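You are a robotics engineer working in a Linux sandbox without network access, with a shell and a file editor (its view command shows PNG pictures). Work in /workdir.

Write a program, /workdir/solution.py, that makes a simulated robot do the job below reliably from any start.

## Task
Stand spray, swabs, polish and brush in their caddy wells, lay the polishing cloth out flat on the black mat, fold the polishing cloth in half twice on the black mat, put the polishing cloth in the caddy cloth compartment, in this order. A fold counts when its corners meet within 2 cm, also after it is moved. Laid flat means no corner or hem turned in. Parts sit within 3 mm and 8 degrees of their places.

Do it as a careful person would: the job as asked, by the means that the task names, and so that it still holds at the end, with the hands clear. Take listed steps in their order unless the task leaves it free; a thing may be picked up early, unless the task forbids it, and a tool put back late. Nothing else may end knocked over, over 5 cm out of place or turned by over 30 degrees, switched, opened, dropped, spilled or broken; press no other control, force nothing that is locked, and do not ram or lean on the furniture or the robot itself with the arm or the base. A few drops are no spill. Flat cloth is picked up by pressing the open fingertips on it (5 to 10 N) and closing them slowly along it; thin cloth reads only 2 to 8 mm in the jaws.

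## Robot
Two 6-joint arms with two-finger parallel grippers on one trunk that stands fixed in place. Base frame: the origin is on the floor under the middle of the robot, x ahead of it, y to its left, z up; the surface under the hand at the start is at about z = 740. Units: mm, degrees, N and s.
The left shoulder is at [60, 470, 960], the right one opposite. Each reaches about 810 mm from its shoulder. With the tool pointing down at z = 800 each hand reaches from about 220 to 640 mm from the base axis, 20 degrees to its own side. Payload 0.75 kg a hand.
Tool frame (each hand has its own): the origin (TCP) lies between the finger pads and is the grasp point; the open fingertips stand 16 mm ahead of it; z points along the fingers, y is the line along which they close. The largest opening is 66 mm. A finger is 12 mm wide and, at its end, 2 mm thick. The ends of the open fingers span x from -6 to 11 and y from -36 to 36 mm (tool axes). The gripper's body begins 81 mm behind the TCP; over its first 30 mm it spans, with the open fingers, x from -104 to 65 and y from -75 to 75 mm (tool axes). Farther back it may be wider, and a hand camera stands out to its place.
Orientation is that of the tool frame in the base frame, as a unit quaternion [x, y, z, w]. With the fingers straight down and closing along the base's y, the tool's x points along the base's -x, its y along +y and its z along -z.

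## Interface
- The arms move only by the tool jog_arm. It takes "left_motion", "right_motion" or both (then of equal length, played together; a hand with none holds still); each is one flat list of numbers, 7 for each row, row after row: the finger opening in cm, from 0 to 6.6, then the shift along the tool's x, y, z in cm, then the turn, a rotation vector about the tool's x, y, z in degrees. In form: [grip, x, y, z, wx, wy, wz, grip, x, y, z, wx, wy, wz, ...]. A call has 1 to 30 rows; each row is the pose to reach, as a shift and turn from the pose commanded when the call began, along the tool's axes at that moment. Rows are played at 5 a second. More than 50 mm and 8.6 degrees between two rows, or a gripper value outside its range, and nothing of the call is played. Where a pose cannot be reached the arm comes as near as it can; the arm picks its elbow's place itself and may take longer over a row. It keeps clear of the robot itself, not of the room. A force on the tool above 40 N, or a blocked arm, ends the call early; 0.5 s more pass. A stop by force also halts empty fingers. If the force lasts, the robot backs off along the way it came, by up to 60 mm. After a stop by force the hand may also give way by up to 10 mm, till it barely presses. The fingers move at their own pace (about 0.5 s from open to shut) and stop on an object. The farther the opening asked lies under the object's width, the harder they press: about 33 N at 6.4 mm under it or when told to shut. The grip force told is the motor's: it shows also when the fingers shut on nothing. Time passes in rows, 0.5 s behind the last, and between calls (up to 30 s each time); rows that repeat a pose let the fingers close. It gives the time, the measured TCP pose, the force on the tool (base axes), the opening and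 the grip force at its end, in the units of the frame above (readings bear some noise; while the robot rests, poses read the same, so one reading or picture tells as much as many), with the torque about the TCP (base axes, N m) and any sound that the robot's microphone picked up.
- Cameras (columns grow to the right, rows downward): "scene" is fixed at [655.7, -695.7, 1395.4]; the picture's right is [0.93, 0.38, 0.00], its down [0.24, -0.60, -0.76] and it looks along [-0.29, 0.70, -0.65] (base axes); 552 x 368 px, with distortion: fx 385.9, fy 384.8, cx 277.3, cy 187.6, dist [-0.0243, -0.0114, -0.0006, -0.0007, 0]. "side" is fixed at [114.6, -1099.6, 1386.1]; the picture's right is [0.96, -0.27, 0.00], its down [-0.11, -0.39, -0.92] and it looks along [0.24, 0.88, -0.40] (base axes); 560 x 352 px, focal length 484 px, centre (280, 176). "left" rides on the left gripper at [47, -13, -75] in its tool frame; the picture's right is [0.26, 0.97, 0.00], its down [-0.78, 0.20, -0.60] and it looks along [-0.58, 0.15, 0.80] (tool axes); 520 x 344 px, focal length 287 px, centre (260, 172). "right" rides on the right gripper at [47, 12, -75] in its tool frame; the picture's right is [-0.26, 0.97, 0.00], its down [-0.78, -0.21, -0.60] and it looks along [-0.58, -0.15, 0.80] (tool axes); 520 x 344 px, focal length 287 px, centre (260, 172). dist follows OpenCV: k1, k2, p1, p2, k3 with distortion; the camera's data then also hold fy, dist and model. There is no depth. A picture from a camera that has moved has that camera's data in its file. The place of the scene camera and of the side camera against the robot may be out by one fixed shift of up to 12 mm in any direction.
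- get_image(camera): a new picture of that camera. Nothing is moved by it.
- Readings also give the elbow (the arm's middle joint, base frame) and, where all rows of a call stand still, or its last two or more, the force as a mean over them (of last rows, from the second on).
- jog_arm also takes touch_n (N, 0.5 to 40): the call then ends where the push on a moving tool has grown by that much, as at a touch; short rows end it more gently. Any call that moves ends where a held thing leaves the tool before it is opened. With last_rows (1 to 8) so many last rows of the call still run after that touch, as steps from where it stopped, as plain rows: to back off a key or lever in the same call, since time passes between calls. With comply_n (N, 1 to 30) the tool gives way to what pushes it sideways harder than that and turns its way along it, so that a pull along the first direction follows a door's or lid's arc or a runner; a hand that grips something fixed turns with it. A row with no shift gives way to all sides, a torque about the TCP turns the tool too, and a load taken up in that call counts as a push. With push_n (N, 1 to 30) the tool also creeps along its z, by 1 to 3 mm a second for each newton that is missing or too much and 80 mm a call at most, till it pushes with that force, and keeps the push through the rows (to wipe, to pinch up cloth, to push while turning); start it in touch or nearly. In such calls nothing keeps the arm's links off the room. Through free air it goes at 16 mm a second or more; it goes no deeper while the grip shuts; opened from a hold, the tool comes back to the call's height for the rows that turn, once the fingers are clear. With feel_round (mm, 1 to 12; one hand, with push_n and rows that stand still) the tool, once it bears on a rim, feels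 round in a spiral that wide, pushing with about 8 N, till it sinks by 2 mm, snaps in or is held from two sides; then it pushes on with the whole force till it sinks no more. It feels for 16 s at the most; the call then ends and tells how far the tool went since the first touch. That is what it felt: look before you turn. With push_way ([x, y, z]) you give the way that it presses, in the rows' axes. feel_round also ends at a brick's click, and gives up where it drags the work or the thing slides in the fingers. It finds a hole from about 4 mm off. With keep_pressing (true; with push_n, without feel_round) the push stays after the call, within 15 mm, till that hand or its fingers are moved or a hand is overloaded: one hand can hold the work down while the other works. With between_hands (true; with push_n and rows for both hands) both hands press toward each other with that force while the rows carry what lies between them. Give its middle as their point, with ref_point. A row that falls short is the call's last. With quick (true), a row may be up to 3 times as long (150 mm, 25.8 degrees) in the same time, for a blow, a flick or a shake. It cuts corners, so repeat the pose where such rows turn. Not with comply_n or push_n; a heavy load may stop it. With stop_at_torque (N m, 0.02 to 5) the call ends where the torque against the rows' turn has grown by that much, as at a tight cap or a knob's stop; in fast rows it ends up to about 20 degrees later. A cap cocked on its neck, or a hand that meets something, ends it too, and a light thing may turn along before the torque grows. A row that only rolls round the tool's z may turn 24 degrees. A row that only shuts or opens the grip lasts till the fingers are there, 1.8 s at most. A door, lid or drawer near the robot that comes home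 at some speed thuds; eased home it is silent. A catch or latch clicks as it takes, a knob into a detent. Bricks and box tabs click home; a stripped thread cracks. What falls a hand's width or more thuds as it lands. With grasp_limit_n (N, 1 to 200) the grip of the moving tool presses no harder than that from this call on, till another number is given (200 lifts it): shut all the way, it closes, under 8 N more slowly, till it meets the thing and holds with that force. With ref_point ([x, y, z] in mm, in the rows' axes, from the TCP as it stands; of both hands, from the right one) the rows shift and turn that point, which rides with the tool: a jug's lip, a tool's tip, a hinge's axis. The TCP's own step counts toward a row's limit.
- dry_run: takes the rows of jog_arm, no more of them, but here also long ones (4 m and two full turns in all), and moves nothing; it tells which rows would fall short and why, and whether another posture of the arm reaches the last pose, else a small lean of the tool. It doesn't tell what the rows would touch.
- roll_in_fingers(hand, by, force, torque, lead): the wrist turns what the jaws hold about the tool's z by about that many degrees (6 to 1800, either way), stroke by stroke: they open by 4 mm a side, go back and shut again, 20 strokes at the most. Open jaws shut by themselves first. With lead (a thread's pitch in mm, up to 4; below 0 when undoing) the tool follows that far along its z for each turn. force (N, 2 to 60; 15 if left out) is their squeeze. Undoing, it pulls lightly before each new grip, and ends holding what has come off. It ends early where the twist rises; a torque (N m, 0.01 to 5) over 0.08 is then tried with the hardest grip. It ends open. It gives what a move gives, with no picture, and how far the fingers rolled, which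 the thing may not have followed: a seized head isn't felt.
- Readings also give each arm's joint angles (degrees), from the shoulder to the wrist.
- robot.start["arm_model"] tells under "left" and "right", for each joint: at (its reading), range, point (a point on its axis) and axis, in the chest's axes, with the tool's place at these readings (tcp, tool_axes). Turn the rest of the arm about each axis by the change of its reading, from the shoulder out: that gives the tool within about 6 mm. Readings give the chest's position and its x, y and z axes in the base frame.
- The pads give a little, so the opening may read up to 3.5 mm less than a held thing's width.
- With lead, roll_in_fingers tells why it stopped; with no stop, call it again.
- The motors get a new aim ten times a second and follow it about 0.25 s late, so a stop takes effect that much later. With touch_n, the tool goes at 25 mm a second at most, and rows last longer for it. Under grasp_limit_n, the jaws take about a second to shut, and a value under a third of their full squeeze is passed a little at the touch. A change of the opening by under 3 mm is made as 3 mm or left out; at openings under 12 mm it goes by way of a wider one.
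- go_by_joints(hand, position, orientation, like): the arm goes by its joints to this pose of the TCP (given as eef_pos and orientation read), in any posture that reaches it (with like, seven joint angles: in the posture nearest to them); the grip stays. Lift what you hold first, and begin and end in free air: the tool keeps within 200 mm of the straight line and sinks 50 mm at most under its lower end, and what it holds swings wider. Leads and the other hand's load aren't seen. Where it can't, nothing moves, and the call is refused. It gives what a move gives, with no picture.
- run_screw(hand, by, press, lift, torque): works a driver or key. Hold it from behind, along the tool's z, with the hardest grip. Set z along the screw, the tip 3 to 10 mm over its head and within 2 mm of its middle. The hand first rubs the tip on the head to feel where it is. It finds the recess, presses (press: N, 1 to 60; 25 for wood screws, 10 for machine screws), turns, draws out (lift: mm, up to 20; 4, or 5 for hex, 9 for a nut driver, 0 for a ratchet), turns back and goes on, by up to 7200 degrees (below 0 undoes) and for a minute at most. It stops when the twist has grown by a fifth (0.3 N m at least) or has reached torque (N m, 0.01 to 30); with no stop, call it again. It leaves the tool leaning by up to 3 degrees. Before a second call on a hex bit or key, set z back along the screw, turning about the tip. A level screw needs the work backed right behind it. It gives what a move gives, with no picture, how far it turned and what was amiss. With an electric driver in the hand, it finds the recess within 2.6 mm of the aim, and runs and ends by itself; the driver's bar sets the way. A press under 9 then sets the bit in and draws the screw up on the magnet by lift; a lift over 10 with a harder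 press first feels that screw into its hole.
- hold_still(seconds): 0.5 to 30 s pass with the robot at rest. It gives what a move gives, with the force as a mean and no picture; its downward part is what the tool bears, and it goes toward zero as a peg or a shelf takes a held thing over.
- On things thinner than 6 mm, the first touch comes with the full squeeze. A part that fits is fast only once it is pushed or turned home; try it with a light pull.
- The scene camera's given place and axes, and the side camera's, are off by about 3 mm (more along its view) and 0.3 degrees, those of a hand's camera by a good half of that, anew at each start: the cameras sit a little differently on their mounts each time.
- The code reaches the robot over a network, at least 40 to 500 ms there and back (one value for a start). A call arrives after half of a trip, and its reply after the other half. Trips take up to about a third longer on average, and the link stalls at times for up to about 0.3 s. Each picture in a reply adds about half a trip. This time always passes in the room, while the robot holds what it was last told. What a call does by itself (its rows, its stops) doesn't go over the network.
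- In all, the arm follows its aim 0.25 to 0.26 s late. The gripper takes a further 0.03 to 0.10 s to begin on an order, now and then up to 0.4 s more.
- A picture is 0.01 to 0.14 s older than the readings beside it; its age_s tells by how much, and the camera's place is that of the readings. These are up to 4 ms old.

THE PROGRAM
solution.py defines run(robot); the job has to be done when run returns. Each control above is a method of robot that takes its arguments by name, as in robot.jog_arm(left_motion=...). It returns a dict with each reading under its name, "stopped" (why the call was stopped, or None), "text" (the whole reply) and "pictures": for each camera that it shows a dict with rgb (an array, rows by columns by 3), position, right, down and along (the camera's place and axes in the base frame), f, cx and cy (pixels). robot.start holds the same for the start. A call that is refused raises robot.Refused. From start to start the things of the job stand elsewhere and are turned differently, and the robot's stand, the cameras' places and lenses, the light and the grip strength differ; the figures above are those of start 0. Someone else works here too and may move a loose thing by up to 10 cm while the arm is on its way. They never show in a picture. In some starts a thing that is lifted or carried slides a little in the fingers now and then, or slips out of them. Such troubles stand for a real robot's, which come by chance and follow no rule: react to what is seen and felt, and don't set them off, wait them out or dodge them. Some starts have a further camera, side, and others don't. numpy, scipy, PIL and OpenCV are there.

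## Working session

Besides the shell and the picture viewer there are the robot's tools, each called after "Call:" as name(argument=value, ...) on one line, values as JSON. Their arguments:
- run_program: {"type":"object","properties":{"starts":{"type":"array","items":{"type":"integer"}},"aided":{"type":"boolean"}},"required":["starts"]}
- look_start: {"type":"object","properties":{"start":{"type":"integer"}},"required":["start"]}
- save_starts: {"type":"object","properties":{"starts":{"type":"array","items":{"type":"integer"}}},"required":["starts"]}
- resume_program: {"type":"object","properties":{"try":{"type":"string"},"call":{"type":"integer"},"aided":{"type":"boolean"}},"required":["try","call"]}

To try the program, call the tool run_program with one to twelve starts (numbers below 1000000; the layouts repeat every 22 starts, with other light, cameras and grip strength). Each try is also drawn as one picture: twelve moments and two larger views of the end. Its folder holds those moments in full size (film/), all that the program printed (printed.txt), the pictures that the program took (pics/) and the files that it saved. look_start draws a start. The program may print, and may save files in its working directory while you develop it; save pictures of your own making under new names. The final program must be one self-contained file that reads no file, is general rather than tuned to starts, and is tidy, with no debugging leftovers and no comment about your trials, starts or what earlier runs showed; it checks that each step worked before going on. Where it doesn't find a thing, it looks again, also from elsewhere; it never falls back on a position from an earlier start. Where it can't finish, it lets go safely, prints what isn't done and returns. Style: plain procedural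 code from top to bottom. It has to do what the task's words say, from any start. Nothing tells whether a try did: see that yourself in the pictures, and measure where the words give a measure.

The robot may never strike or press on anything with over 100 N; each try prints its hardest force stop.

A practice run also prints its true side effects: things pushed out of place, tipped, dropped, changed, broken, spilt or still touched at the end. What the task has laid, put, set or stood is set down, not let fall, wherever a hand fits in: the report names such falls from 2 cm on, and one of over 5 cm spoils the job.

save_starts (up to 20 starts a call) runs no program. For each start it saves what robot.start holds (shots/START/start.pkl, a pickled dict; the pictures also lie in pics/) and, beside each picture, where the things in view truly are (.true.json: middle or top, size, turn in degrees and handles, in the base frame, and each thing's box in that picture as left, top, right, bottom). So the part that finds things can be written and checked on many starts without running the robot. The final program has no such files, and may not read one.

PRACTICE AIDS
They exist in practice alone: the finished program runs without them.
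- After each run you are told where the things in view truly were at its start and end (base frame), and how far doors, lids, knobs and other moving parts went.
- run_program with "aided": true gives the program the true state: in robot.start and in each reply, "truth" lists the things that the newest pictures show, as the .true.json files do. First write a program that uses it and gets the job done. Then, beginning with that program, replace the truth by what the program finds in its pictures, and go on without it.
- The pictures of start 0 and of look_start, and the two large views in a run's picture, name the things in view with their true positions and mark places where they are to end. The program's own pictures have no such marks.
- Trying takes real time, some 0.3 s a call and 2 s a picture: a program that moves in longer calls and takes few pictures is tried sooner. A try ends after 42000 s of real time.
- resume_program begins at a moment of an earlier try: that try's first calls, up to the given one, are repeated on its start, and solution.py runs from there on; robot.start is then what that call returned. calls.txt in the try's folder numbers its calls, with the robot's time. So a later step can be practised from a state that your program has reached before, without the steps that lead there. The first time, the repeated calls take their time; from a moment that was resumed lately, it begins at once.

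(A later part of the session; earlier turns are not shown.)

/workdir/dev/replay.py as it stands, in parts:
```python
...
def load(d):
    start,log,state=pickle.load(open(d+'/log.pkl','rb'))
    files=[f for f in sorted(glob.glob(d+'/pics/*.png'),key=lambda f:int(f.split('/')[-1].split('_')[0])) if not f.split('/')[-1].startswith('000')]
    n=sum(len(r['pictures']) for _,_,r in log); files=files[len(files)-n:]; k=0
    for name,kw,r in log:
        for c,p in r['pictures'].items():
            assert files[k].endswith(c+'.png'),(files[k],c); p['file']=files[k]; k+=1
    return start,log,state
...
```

```bash
cd /workdir && python3 dev/orth2.py view/a.png 4 190 1.05 040_151:89,127,178,217 040_152:89,127,178,217 && X='hold' python3 dev/sum.py runs/035_start4[12] runs/036_start8[56] runs/029_start{19,20} | cut -c1-170 | awk '/^==/{n=0} n++<6'
```

```text
== 029_start19 {taut=12,roll2=0.6} real 2181 <run_path>.Unfinished: the cloth is not folded and stowed
 90 - s0.33 180x269 S144,267,185,126 d30,9,19,6 h41 o0.35 D146,174,86,218,261,113 top44 | shut [6.4];
 128 pull s0.52 227x296 S154,295,201,148 d10,36,27,24 h20 o0.52 D149,189,84,252,257,184 top41 | shut [2.2,2.9]; hold 0 0.30 295 ['','c2:10'];
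 176 spread s0.84 282x310 S270,287,221,297 d21,6,2,3 h4 o0.84 D194,266,283,275,401,313 top23 |
 215 draw s0.96 300x302 S287,294,249,291 d7,4,4,39 h5 o0.96 D237,285,295,271,415,350 top15 | shut [4.0,2.3]; hold 30 0.04 280 ['','c2:10'];
 263 turn s0.81 252x305 S248,296,224,287 d4,2,9,5 h6 o0.80 D217,224,289,268,377,333 top23 |
== 029_start20 {taut=12,roll2=0.3} real 2368 <run_path>.Unfinished: the cloth is not folded and stowed
 91 - s0.31 171x274 S128,274,35,240 d61,9,26,5 h38 o0.34 D123,180,82,209,262,89 top41 | shut [2.2];
 129 pull s0.58 256x282 S182,161,248,256 d8,8,2,57 h21 o0.58 D180,214,83,262,270,220 top40 | LOSTr; shut [2.0,2.0]; hold 0 0.38 295 ['c3:20','c2:9'];
 179 spread s0.98 303x300 S289,283,274,294 d5,6,5,19 h3 o0.97 D266,288,281,271,417,363 top11 |
 207 draw s0.99 303x301 S289,296,273,294 d5,4,3,21 h2 o0.99 D267,288,295,273,419,372 top10 |
 236 draw s0.99 304x300 S290,292,269,296 d5,4,4,22 h2 o0.98 D264,287,293,275,420,370 top10 | shut [2.2,2.2]; hold 31 0.05 280 ['c3:20','c2:20'];
== 035_start41 {redo=0,redo1=0,by=corner,right=45.0,lift=14,wide=4} real 4466 
 211 - s0.34 181x269 S142,265,185,130 d29,9,20,6 h40 o0.35 D146,174,86,218,261,113 top44 | shut [2.4];
 249 pull s0.46 209x274 S83,224,185,272 d83,3,19,4 h14 o0.46 D124,186,83,270,253,176 top44 | shut [3.2,2.0]; hold 0 0.91 295 0 ['','c2:9'];
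 300 spread s0.84 285x304 S272,289,224,295 d5,8,5,4 h13 o0.84 D200,272,287,291,405,335 top23 |
 339 draw s0.97 301x303 S289,290,261,293 d6,4,3,32 h6 o0.96 D243,288,290,280,419,356 top15 | shut [2.4,1.9]; hold 0 9 294 58 ['c3:12',''];
 398 spread s0.55 172x307 S163,295,141,296 d12,4,3,8 h2 o0.54 D144,162,294,293,340,321 top23 | shut [1.9,2.6]; hold 1 0.33 295 0 ['c1:9','c0:6'];
== 035_start42 {redo=0,redo1=0,by=corner,right=52.0,lift=14,wide=4} real 4197 
 212 - s0.31 171x274 S127,273,34,239 d61,10,26,1 h37 o0.34 D123,180,82,209,262,89 top41 | shut [2.0];
 251 pull s0.57 253x282 S159,184,241,254 d10,1,7,57 h21 o0.57 D162,210,82,258,269,202 top37 | shut [2.0,1.6]; hold 0 0.37 295 25 ['c3:21','c2:9'];
 306 spread s0.75 234x311 S224,288,202,302 d5,7,5,7 h7 o0.75 D192,224,290,267,383,307 top20 | shut [2.0,2.4]; hold 1 0.22 295 0 ['c1:9','c0:9'];
 357 turn s0.89 276x307 S248,300,266,291 d5,3,6,12 h6 o0.90 D267,253,292,290,404,377 top22 |
 386 draw s0.89 295x303 S266,274,284,293 d6,4,4,15 h28 o0.89 D286,268,275,290,408,383 top25 | shut [1.6,1.6]; hold 0 9 295 49 ['',''];
== 036_start85 {lift=26,wide=8} real 4334 
 209 - s0.34 181x269 S141,266,185,130 d27,9,22,6 h41 o0.35 D146,174,86,218,261,113 top44 | shut [2.2];
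 247 pull s0.51 246x270 S86,222,217,279 d40,8,18,24 h17 o0.51 D160,184,85,264,254,200 top43 | shut [2.9,2.5]; hold 0 0.55 295 ['','c2:9'];
 308 spread s0.88 289x300 S273,290,252,295 d7,6,3,1 h15 o0.88 D232,271,288,289,411,352 top23 |
 346 draw s0.98 302x301 S289,289,264,293 d7,4,3,28 h2 o0.97 D264,287,289,285,417,378 top21 | shut [2.0,2.1]; hold 0 9 249 ['','c2:6'];
 402 turn s0.85 265x302 S238,295,243,291 d4,10,23,4 h4 o0.84 D231,212,291,288,367,361 top25 | LOSTl; shut [2.0,2.2]; hold 0 0.65 295 ['c0:5','c1:9'];
== 036_start86 {lift=26,wide=11} real 4015 
 214 - s0.31 171x274 S130,274,33,240 d58,10,27,2 h38 o0.34 D123,180,82,209,262,89 top41 | shut [2.5];
 252 pull s0.56 253x281 S172,167,239,253 d11,1,4,65 h20 o0.56 D162,208,82,258,266,204 top37 | shut [2.5,2.7]; hold 0 0.32 295 ['c3:22','c2:9'];
 303 spread s0.88 282x309 S273,289,244,295 d4,5,5,4 h13 o0.88 D220,272,289,292,412,345 top20 |
 342 draw s0.96 304x299 S293,283,257,295 d10,4,4,29 h5 o0.96 D242,290,286,281,417,357 top15 | shut [2.2,2.1]; hold 0 9 225 ['','c2:6'];
 388 turn s0.90 278x297 S266,290,271,292 d4,3,1,4 h5 o0.90 D243,243,292,281,386,366 top20 | shut [2.5,2.4]; hold 0 0.21 295 ['c0:4','c1:9'];
```

View /workdir/view/a.png

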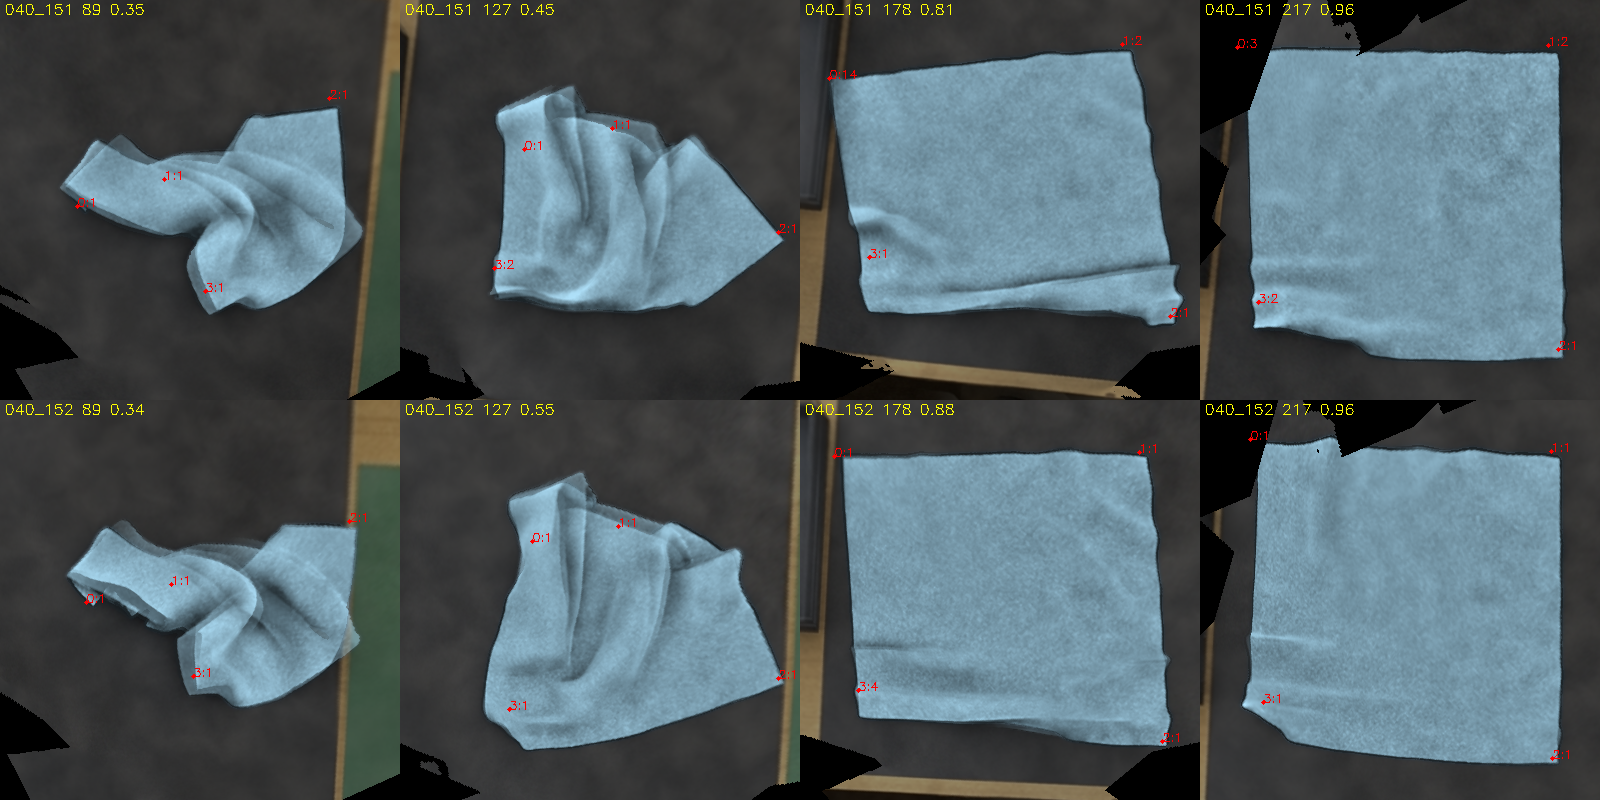

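```bash
cd /workdir && X='hold' python3 dev/sum.py runs/040_start1[34]* runs/039_* runs/038_* | sed -E 's/ S[0-9,]+ / /; s/ o[0-9.]+ / /; s/\{.*//' | awk '/^==/{printf "\n%s",$2; on=1; next} /fold1/{on=0} on{printf " |%s %s %s", $1,$2,$3; if (match($0,/hold [0-9]+ [0-9.]+ [0-9]+ [^;]*/)) printf " %s", substr($0,RSTART+5,RLENGTH-5)}' | tr -d "'" | cut -c1-250
```

```text
038_start88 |86 - s0.30 |123 pull s0.60 0 1.41 295 [c3:2,c2:0] |172 spread s0.90 |211 draw s0.98 |252 iron s0.97
038_start89 |90 - s0.35 |128 pull s0.69 0 1.34 295 [c3:6,c2:6] |178 spread s0.96 |217 draw s0.98 |258 iron s0.98
038_start90 |36 - s0.34 |74 pull s0.61 0 0.86 295 [c3:1,c2:3] |134 spread s0.97 |172 draw s1.00 |213 iron s0.96
038_start91 |92 - s0.38 |131 pull s0.52 0 1.03 295 [c3:4,c2:5] |180 spread s0.96 |209 draw s0.99 |240 iron s0.99
038_start93 |137 - s0.33 1 0.02 271 [c2:6,c0:22] |187 turn s0.42 0 0.13 280 [c3:2,c2:7] |239 turn s0.38 0 0.06 280 [c0:4,] |290 turn s0.31 0 0.05 280 [,c2:22] |341 turn s0.30 0 0.06 192 [c3:22,] |392 turn s0.40 0 0.04 214 [c0:12,] |438 turn s0.82 0 0
038_start95 |131 - s0.32 |169 pull s0.61 0 1.11 295 [c3:4,c2:4] |219 spread s0.96 |258 draw s0.99 |299 iron s0.97
038_start97 |86 - s0.39 |125 pull s0.66 0 1.21 295 [c3:5,c2:10] |185 spread s0.98 |223 draw s0.99 |264 iron s0.99
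038_start99 |36 - s0.36 |75 pull s0.64 0 1.01 295 [c3:3,c2:5] |125 spread s0.97 |164 draw s0.99 |205 iron s0.99
038_start101 |91 - s0.35 |129 pull s0.67 0 1.44 295 [c3:2,c2:4] |178 spread s0.96 |217 draw s0.99 |258 iron s0.98 |301 iron s1.00
038_start103 |90 - s0.32 |128 pull s0.42 0 1.04 295 [c3:3,c2:4] |178 spread s0.95 |217 draw s0.97 |247 iron s0.98
038_start105 |91 - s0.37 |129 pull s0.59 0 1.13 295 [c3:3,c2:6] |179 spread s0.97 |217 draw s0.99 |258 iron s0.98
038_start109 |90 - s0.30 |128 pull s0.54 0 1.17 295 [c3:4,c2:10] |187 spread s0.89 |225 draw s0.91 0 9 283 [c3:15,c2:9] |276 turn s0.87 7 0.05 345 [c3:23,c1:11] |326 turn s0.46 0 0.22 280 [c0:8,c1:12] |378 turn s0.83 0 0.96 295 [c3:6,c2:10] |428 spre
039_start110 |86 - s0.30 |123 pull s0.61 0 1.15 295 [c3:3,c2:2] |173 spread s0.96 |212 draw s0.98 |253 iron s0.99
039_start111 |92 - s0.35 |130 pull s0.68 0 1.33 295 [c3:3,c2:4] |179 spread s0.96 |218 draw s0.98 |258 iron s0.98
039_start112 |36 - s0.35 |74 pull s0.61 0 1.36 295 [c3:1,c2:4] |134 spread s0.95 |173 draw s0.99 |214 iron s0.97 0 9 284 [c3:2,c2:3] |260 turn s0.87 0 0.21 280 [c0:22,c1:6] |306 turn s0.83 0 0.17 280 [,] |353 turn s0.75 0 1.03 295 [,] |403 spread s0.
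039_start114 |88 - s0.33 |126 pull s0.52 0 1.11 295 [c3:3,c2:2] |186 spread s0.96 |224 draw s1.00 |254 iron s0.98
039_start115 |131 - s0.35 |170 pull s0.49 0 1.13 295 [c3:4,c2:6] |220 spread s0.96 |258 draw s0.99 |288 iron s1.00
039_start116 |91 - s0.35 |129 pull s0.54 0 1.25 295 [c3:3,c2:5] |179 spread s0.96 |218 draw s0.98 |259 iron s0.98
039_start118 |87 - s0.33 |126 pull s0.54 0 0.37 295 [c3:0,c2:6] |175 spread s0.94 |214 draw s0.99 |254 iron s0.98
039_start120 |205 - s0.34 |243 pull s0.52 0 1.13 295 [c3:5,c2:1] |293 spread s0.97 |334 iron s1.01
039_start121 |36 - s0.36 |74 pull s0.63 0 1.23 295 [c3:3,c2:5] |123 spread s0.96 |162 draw s0.99 |202 iron s0.97
039_start122 |90 - s0.32 |127 pull s0.44 0 0.99 295 [c3:3,c2:4] |177 spread s0.94 |215 draw s0.98 |256 iron s0.99
039_start126 |89 - s0.33 |127 pull s0.47 0 1.30 295 [c3:1,c2:2] |177 spread s0.97 |216 draw s0.99 |257 iron s0.98
039_start128 |90 - s0.35 |128 pull s0.58 0 0.93 295 [c3:1,c2:3] |178 spread s0.96 |217 draw s0.98 |257 iron s0.96
040_start132 |87 - s0.30 |124 pull s0.62 0 1.17 295 [c3:3,c2:2] |175 spread s0.97 |214 draw s0.98 |255 iron s0.98
040_start134 |36 - s0.34 |74 pull s0.61 0 1.06 295 [c3:2,c2:3] |124 spread s0.96 |163 draw s0.99 |204 iron s0.96
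040_start135 |93 - s0.38 |131 pull s0.52 0 1.17 295 [c3:4,c2:4] |180 spread s0.97 |219 draw s0.99 |260 iron s0.99 |300 iron s1.00
040_start139 |134 - s0.32 |172 pull s0.60 0 1.15 295 [c3:4,c2:3] |221 spread s0.94 |260 draw s0.98 |300 iron s0.99
040_start141 |85 - s0.39 |123 pull s0.67 0 1.27 295 [c3:4,c2:9] |173 spread s0.95 |212 draw s0.99 |253 iron s0.99
040_start143 |36 - s0.37 |74 pull s0.64 0 1.05 295 [c3:3,c2:6] |123 spread s0.97 |162 draw s0.99 |202 iron s0.99
040_start145 |89 - s0.36 |127 pull s0.65 0 1.14 295 [c3:0,c2:5] |177 spread s0.98 |216 draw s0.99 |256 iron s0.98 |296 iron s0.98
040_start146 |94 - s0.30 |132 pull s0.54 0 0.63 295 [c3:3,c2:4] |183 spread s0.96 |222 draw s0.99 |253 iron s0.98
040_start147 |92 - s0.33 |130 pull s0.42 0 1.33 295 [c3:3,c2:5] |180 spread s0.95 |219 draw s0.98 |260 iron s1.00
040_start149 |93 - s0.37 |132 pull s0.59 0 1.08 295 [c3:5,c2:7] |192 spread s0.94 |230 draw s0.99 |271 iron s0.97
```

```bash
cd /workdir && python3 dev/orth2.py view/a.png 5 170 0.94 040_132:87,124 038_93:137 038_109:90,128 040_147:92,130 038_109:187,225 029_20:207 && X='hold ironed' python3 dev/sum.py runs/038_start109 | head -6 | cut -c1-200; python3 -c "
import json,glob
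for k in range(22):
    t=json.load(open(sorted(glob.glob(f'shots/{k}/pics/*scene*.true.json'))[0]))
    t=t if isinstance(t,list) else t.get('things',t)
    c=[x for x in t if x['name'].startswith('polishing')][0]; m=[x for x in t if 'mat' in x['name']][0]
    print(k,[int(v) for v in m['centre']],m.get('size'),[[int(p[0]-c['centre'][0]),int(p[1]-c['centre'][1]),int(p[2]-740)] for p in c['own_corners']],[int(a-b) for a,b in zip(c['centre'],m['centre'])][:2])
"
```

```text
== 038_start109 {count=4,hop=18,square=30} real 3909 <run_path>.Unfinished: the cloth is not folded and stowed
 90 - s0.30 167x272 S123,240,58,244 d47,8,116,2 h38 o0.32 D118,179,88,206,255,56 top43 | shut [1.7];
 128 pull s0.54 258x271 S128,206,227,284 d14,10,17,26 h22 o0.54 D190,165,86,288,251,199 top47 | shut [1.7,2.0]; hold 0 1.17 295 ['c3:4','c2:10'];
 187 spread s0.89 298x300 S282,291,258,292 d0,0,1,11 h125 o0.96 D268,281,293,292,414,388 top12 |
 225 draw s0.91 303x301 S286,287,284,293 d2,8,9,9 h144 o0.97 D284,287,290,293,416,401 top8 | shut [2.0,2.0]; hold 0 9 283 ['c3:15','c2:9'];
 276 turn s0.87 273x300 S254,295,256,296 d4,5,8,4 h50 o0.89 D237,236,294,290,383,369 top14 | shut [2.4,2.0]; hold 7 0.05 345 ['c3:23','c1:11'];Traceback (most recent call last):
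  File "<string>", line 7, in <module>
    print(k,[int(v) for v in m['centre']],m.get('size'),[[int(p[0]-c['centre'][0]),int(p[1]-c['centre'][1]),int(p[2]-740)] for p in c['own_corners']],[int(a-b) for a,b in zip(c['centre'],m['centre'])][:2])
                             ~^^^^^^^^^^
KeyError: 'centre'
```

View /workdir/view/a.png

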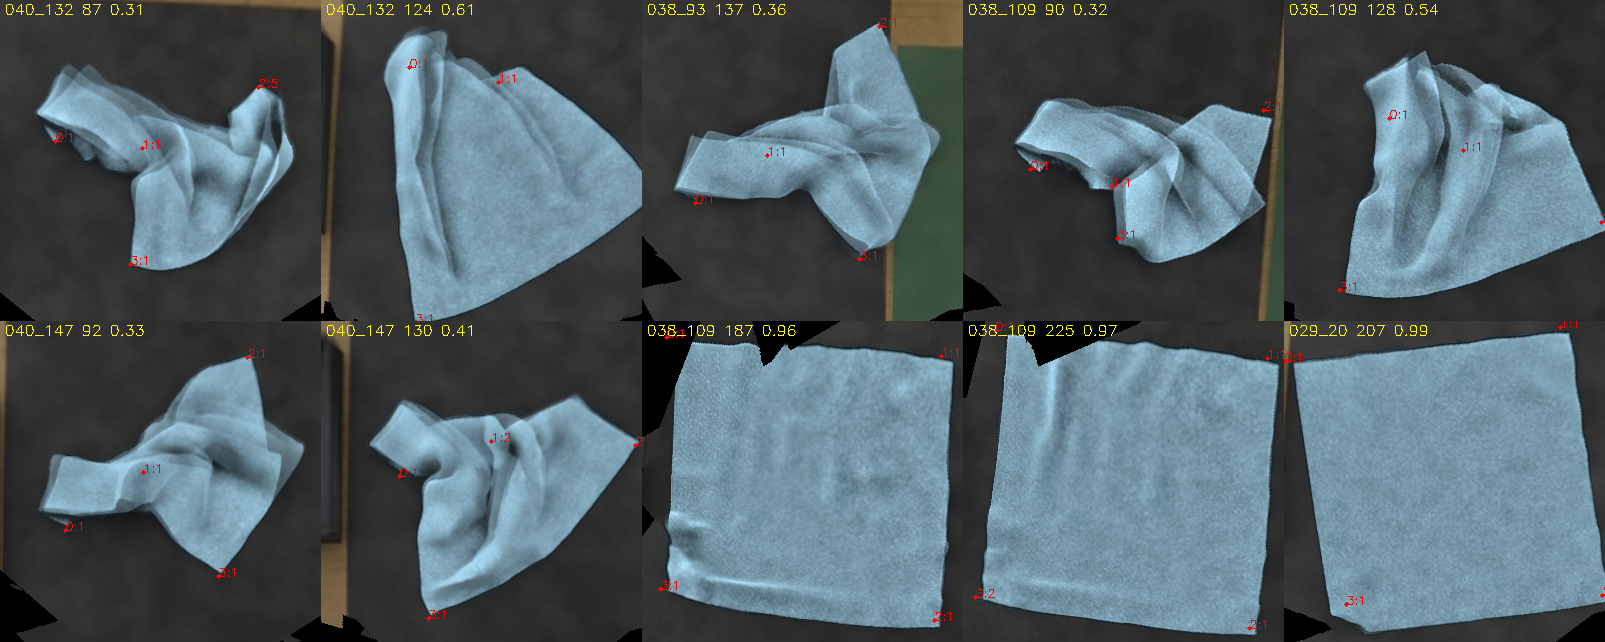

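```bash
cd /workdir && python3 dev/orth2.py view/a.png 4 190 1.0 035_42:306 035_41:398 040_151:268,405 040_152:268,408 036_85:346 029_19:215; python3 -c "
import json,glob
for k in (19,20):
    t=json.load(open(sorted(glob.glob(f'shots/{k}/pics/*scene*.true.json'))[0]))
    t=t if isinstance(t,list) else t.get('things',t)
    print([x for x in t if 'mat' in x['name'] or 'polishing' in x['name']])
" | cut -c1-900; grep -h "draw_flat" runs/040_start15[12]/dbg.txt runs/036_start8[56]/dbg.txt runs/040_start13[245]/dbg.txt| cut -c1-150
```

```text
[{'name': 'polishing cloth', 'centre': [475.0, -132.0, 755.0], 'corners': [[370.0, -136.0, 755.0], [432.0, -257.0, 765.0], [571.0, -256.0, 741.0], [485.0, 3.0, 753.0]], 'top_z': 784.0, 'own_corners': [[468.0, -16.0, 741.0], [494.0, -99.0, 741.0], [571.0, -256.0, 741.0], [387.0, -138.0, 741.0]], 'lies_open': 0.35, 'box': [166, 108, 260, 193]}, {'name': 'black mat', 'top': [463.0, -87.0, 740.0], 'size': [396.0, 470.0], 'yaw': -95.0}]
[{'name': 'polishing cloth', 'centre': [507.0, -162.0, 754.0], 'corners': [[418.0, -147.0, 755.0], [448.0, -277.0, 769.0], [581.0, -305.0, 741.0], [529.0, -29.0, 747.0]], 'top_z': 781.0, 'own_corners': [[504.0, -54.0, 741.0], [521.0, -135.0, 741.0], [581.0, -305.0, 741.0], [434.0, -156.0, 741.0]], 'lies_open': 0.34, 'box': [261, 225, 342, 326]}, {'name': 'black mat', 'top': [488.0, -94.0, 740.0], 'size': [396.0, 470.0], 'yaw': -92.0}]
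[178 t243] draw_flat 109.59 {'left': (array([-30. , 133.9]), array([129.7, -40.6])), 'right': (array([ -14. , -133.9]), array([ 80.7, -46.5]))}
[217 t300] draw_flat 20.15 {'left': (array([-14., 137.]), array([ 23.9, -10.4])), 'right': (array([ -14., -137.]), array([14.8, -6.2]))}
[318 t469] draw_flat 69.74 {'left': (array([-38. , 136.5]), array([69.7, -3.5])), 'right': (array([ -14. , -136.5]), array([70.2, -0.5]))}
[652 t995] draw_flat 99.47 {'left': (array([-38. , 137.7]), array([ 97.9, -12.5])), 'right': (array([ -14. , -137.7]), array([100. ,  -7.2]))}
[681 t1038] draw_flat 12.25 {'left': (array([-38. , 135.7]), array([9.6, 0.7])), 'right': (array([ -14. , -135.7]), array([15.3,  1.8]))}
[783 t1208] draw_flat 71.17 {'left': (array([-38. , 135.8]), array([ 69.6, -11.4])), 'right': (array([ -14. , -135.8]), array([71.3, -9.9]))}
[178 t256] draw_flat 87.66 {'left': (array([-54. , 133.9]), array([ 95.2, -29. ])), 'right': (array([ -14. , -133.9]), array([ 77.1, -33.6]))}
[217 t311] draw_flat 10.61 {'left': (array([-46. , 131.2]), array([12. ,  0.2])), 'right': (array([ -14. , -131.2]), array([ 8.9, -7.7]))}
[319 t478] draw_flat 78.46 {'left': (array([-54. , 136.9]), array([ 90. , -10.9])), 'right': (array([ -14. , -136.9]), array([ 65.8, -10.4]))}
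[358 t533] draw_flat 11.86 {'left': (array([-54. , 131.8]), array([14.5,  3.2])), 'right': (array([ -14. , -131.8]), array([ 9.1, -4. ]))}
[554 t822] draw_flat 81.71 {'left': (array([-54. , 135.5]), array([ 89. , -12.3])), 'right': (array([ -14. , -135.5]), array([ 73.2, -13.2]))}
[931 t1414] draw_flat 59.87 {'left': (array([-38. , 134.1]), array([59. , -2.2])), 'right': (array([ -14. , -134.1]), array([60.5, -3.9]))}
[308 t370] draw_flat 85.59 {'left': (array([-30. , 132.8]), array([ 91.9, -33.6])), 'right': (array([ -14. , -132.8]), array([ 72.6, -37.8]))}
[346 t422] draw_flat 11.35 {'left': (array([-38. , 133.3]), array([ 8.5, -3.7])), 'right': (array([ -14. , -133.3]), array([13.2, -7.2]))}
[463 t588] draw_flat 65.82 {'left': (array([-22. , 136.5]), array([ 72.7, -13.8])), 'right': (array([ -14. , -136.5]), array([ 57.1, -10.2]))}
[501 t639] draw_flat 20.62 {'left': (array([-38. , 130.2]), array([20.6,  5.8])), 'right': (array([ -14. , -130.2]), array([21. , -3.8]))}
[303 t336] draw_flat 87.68 {'left': (array([-46. , 134.1]), array([ 95.3, -29.7])), 'right': (array([ -14. , -134.1]), array([ 77. , -33.4]))}
[342 t386] draw_flat 7.68 {'left': (array([-46. , 131.5]), array([8.7, 0.9])), 'right': (array([ -14. , -131.5]), array([ 6.3, -6.3]))}
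[439 t530] draw_flat 59.44 {'left': (array([-30. , 136.3]), array([69.4, -7.8])), 'right': (array([ -14. , -136.3]), array([48.8, -6.2]))}
[175 t279] draw_flat 71.00 {'left': (array([-22., 135.]), array([ 78.8, -25.2])), 'right': (array([ -14., -135.]), array([ 60.8, -25.4]))}
[214 t340] draw_flat 17.09 {'left': (array([-30. , 130.1]), array([15.2,  5.5])), 'right': (array([ -14. , -130.1]), array([19.1, -4.3]))}
[1044 t1761] draw_flat 75.64 {'left': (array([-30. , 132.9]), array([ 76.8, -23.5])), 'right': (array([ -14. , -132.9]), array([ 72.3, -27.8]))}
[124 t188] draw_flat 45.62 {'left': (array([-70. , 134.3]), array([44. , -9.3])), 'right': (array([ -14. , -134.3]), array([ 45.6, -10.6]))}
[163 t239] draw_flat 6.24 {'left': (array([-70. , 130.6]), array([5.5, 5.2])), 'right': (array([ -14. , -130.6]), array([ 7.3, -3.2]))}
[925 t1416] draw_flat 53.85 {'left': (array([-78. , 134.8]), array([60.9, 15. ])), 'right': (array([ -14. , -134.8]), array([50.3, 13. ]))}
[180 t238] draw_flat 55.74 {'left': (array([-14. , 134.1]), array([55.4, -1.5])), 'right': (array([ -14. , -134.1]), array([56.7, -3.2]))}
[219 t290] draw_flat 21.91 {'left': (array([-14. , 130.8]), array([20.9,  4.8])), 'right': (array([ -14. , -130.8]), array([23. , -3.5]))}
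[444 t636] draw_flat 55.77 {'left': (array([-14. , 136.7]), array([54.9, -2.9])), 'right': (array([ -14. , -136.7]), array([57.2,  0.7]))}
[911 t1323] draw_flat 56.48 {'left': (array([-14. , 136.1]), array([54.8,  9.9])), 'right': (array([ -14. , -136.1]), array([56.8, 12.3]))}
```

View /workdir/view/a.png

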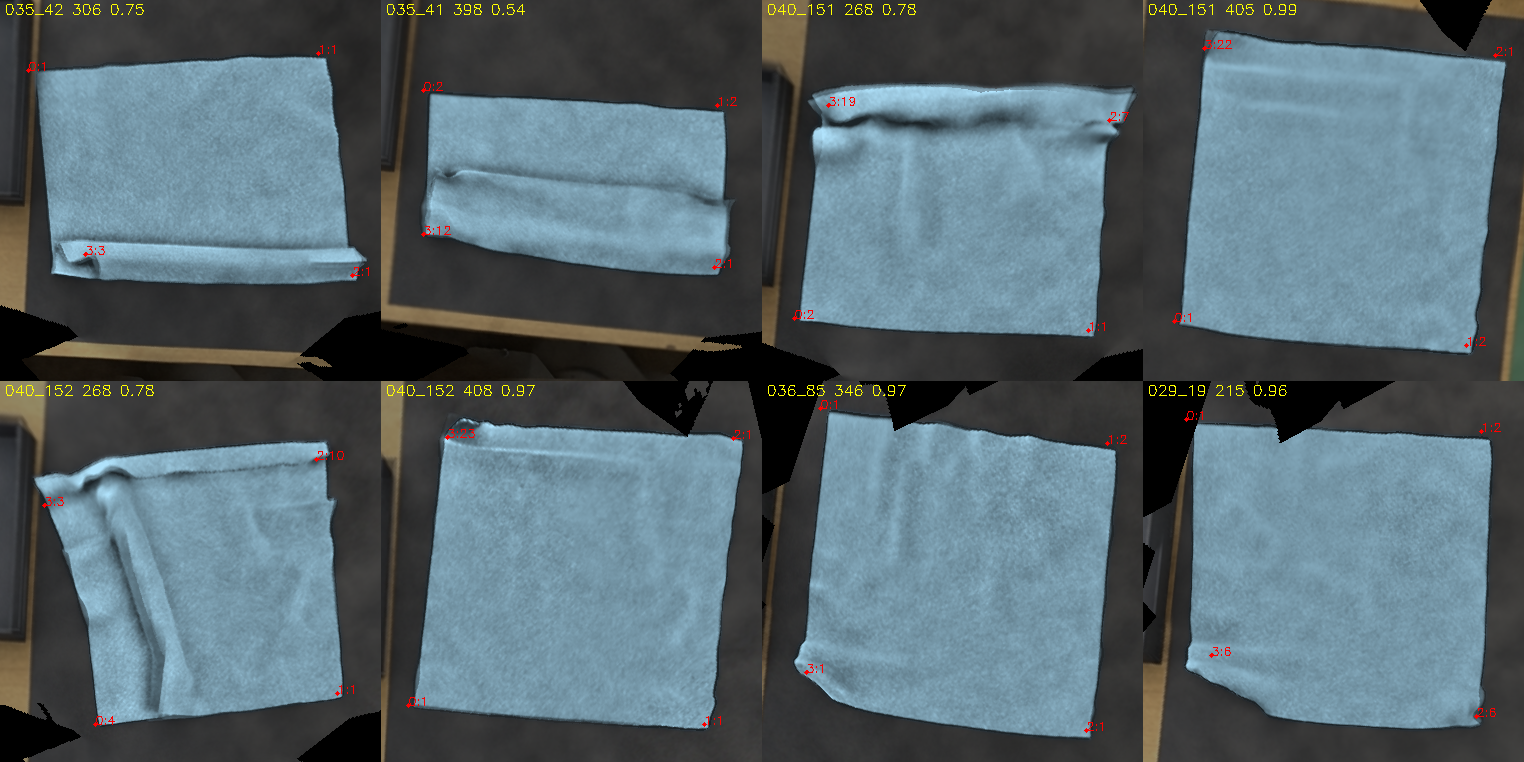

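```bash
cd /workdir; python3 dev/near.py view/a.png 5 130,60,410,250 1.1 left 'runs/040_start132:half' 'runs/040_start135:half' 'runs/040_start139:half' 'runs/040_start141:half' 'runs/040_start145:half' 'runs/040_start146:half' ; python3 dev/near.py view/b.png 5 130,60,410,250 1.1 left 'runs/040_start132:shut \d' 'runs/040_start135:shut \d' 'runs/040_start139:shut \d' 'runs/040_start141:shut \d' 'runs/040_start145:shut \d' 'runs/040_start146:shut \d'; python3 -c "
import cv2,numpy as np
cv2.imwrite('view/a.png',np.vstack([cv2.imread('view/b.png'),cv2.imread('view/a.png')]))"
```

```text
(no output)
```

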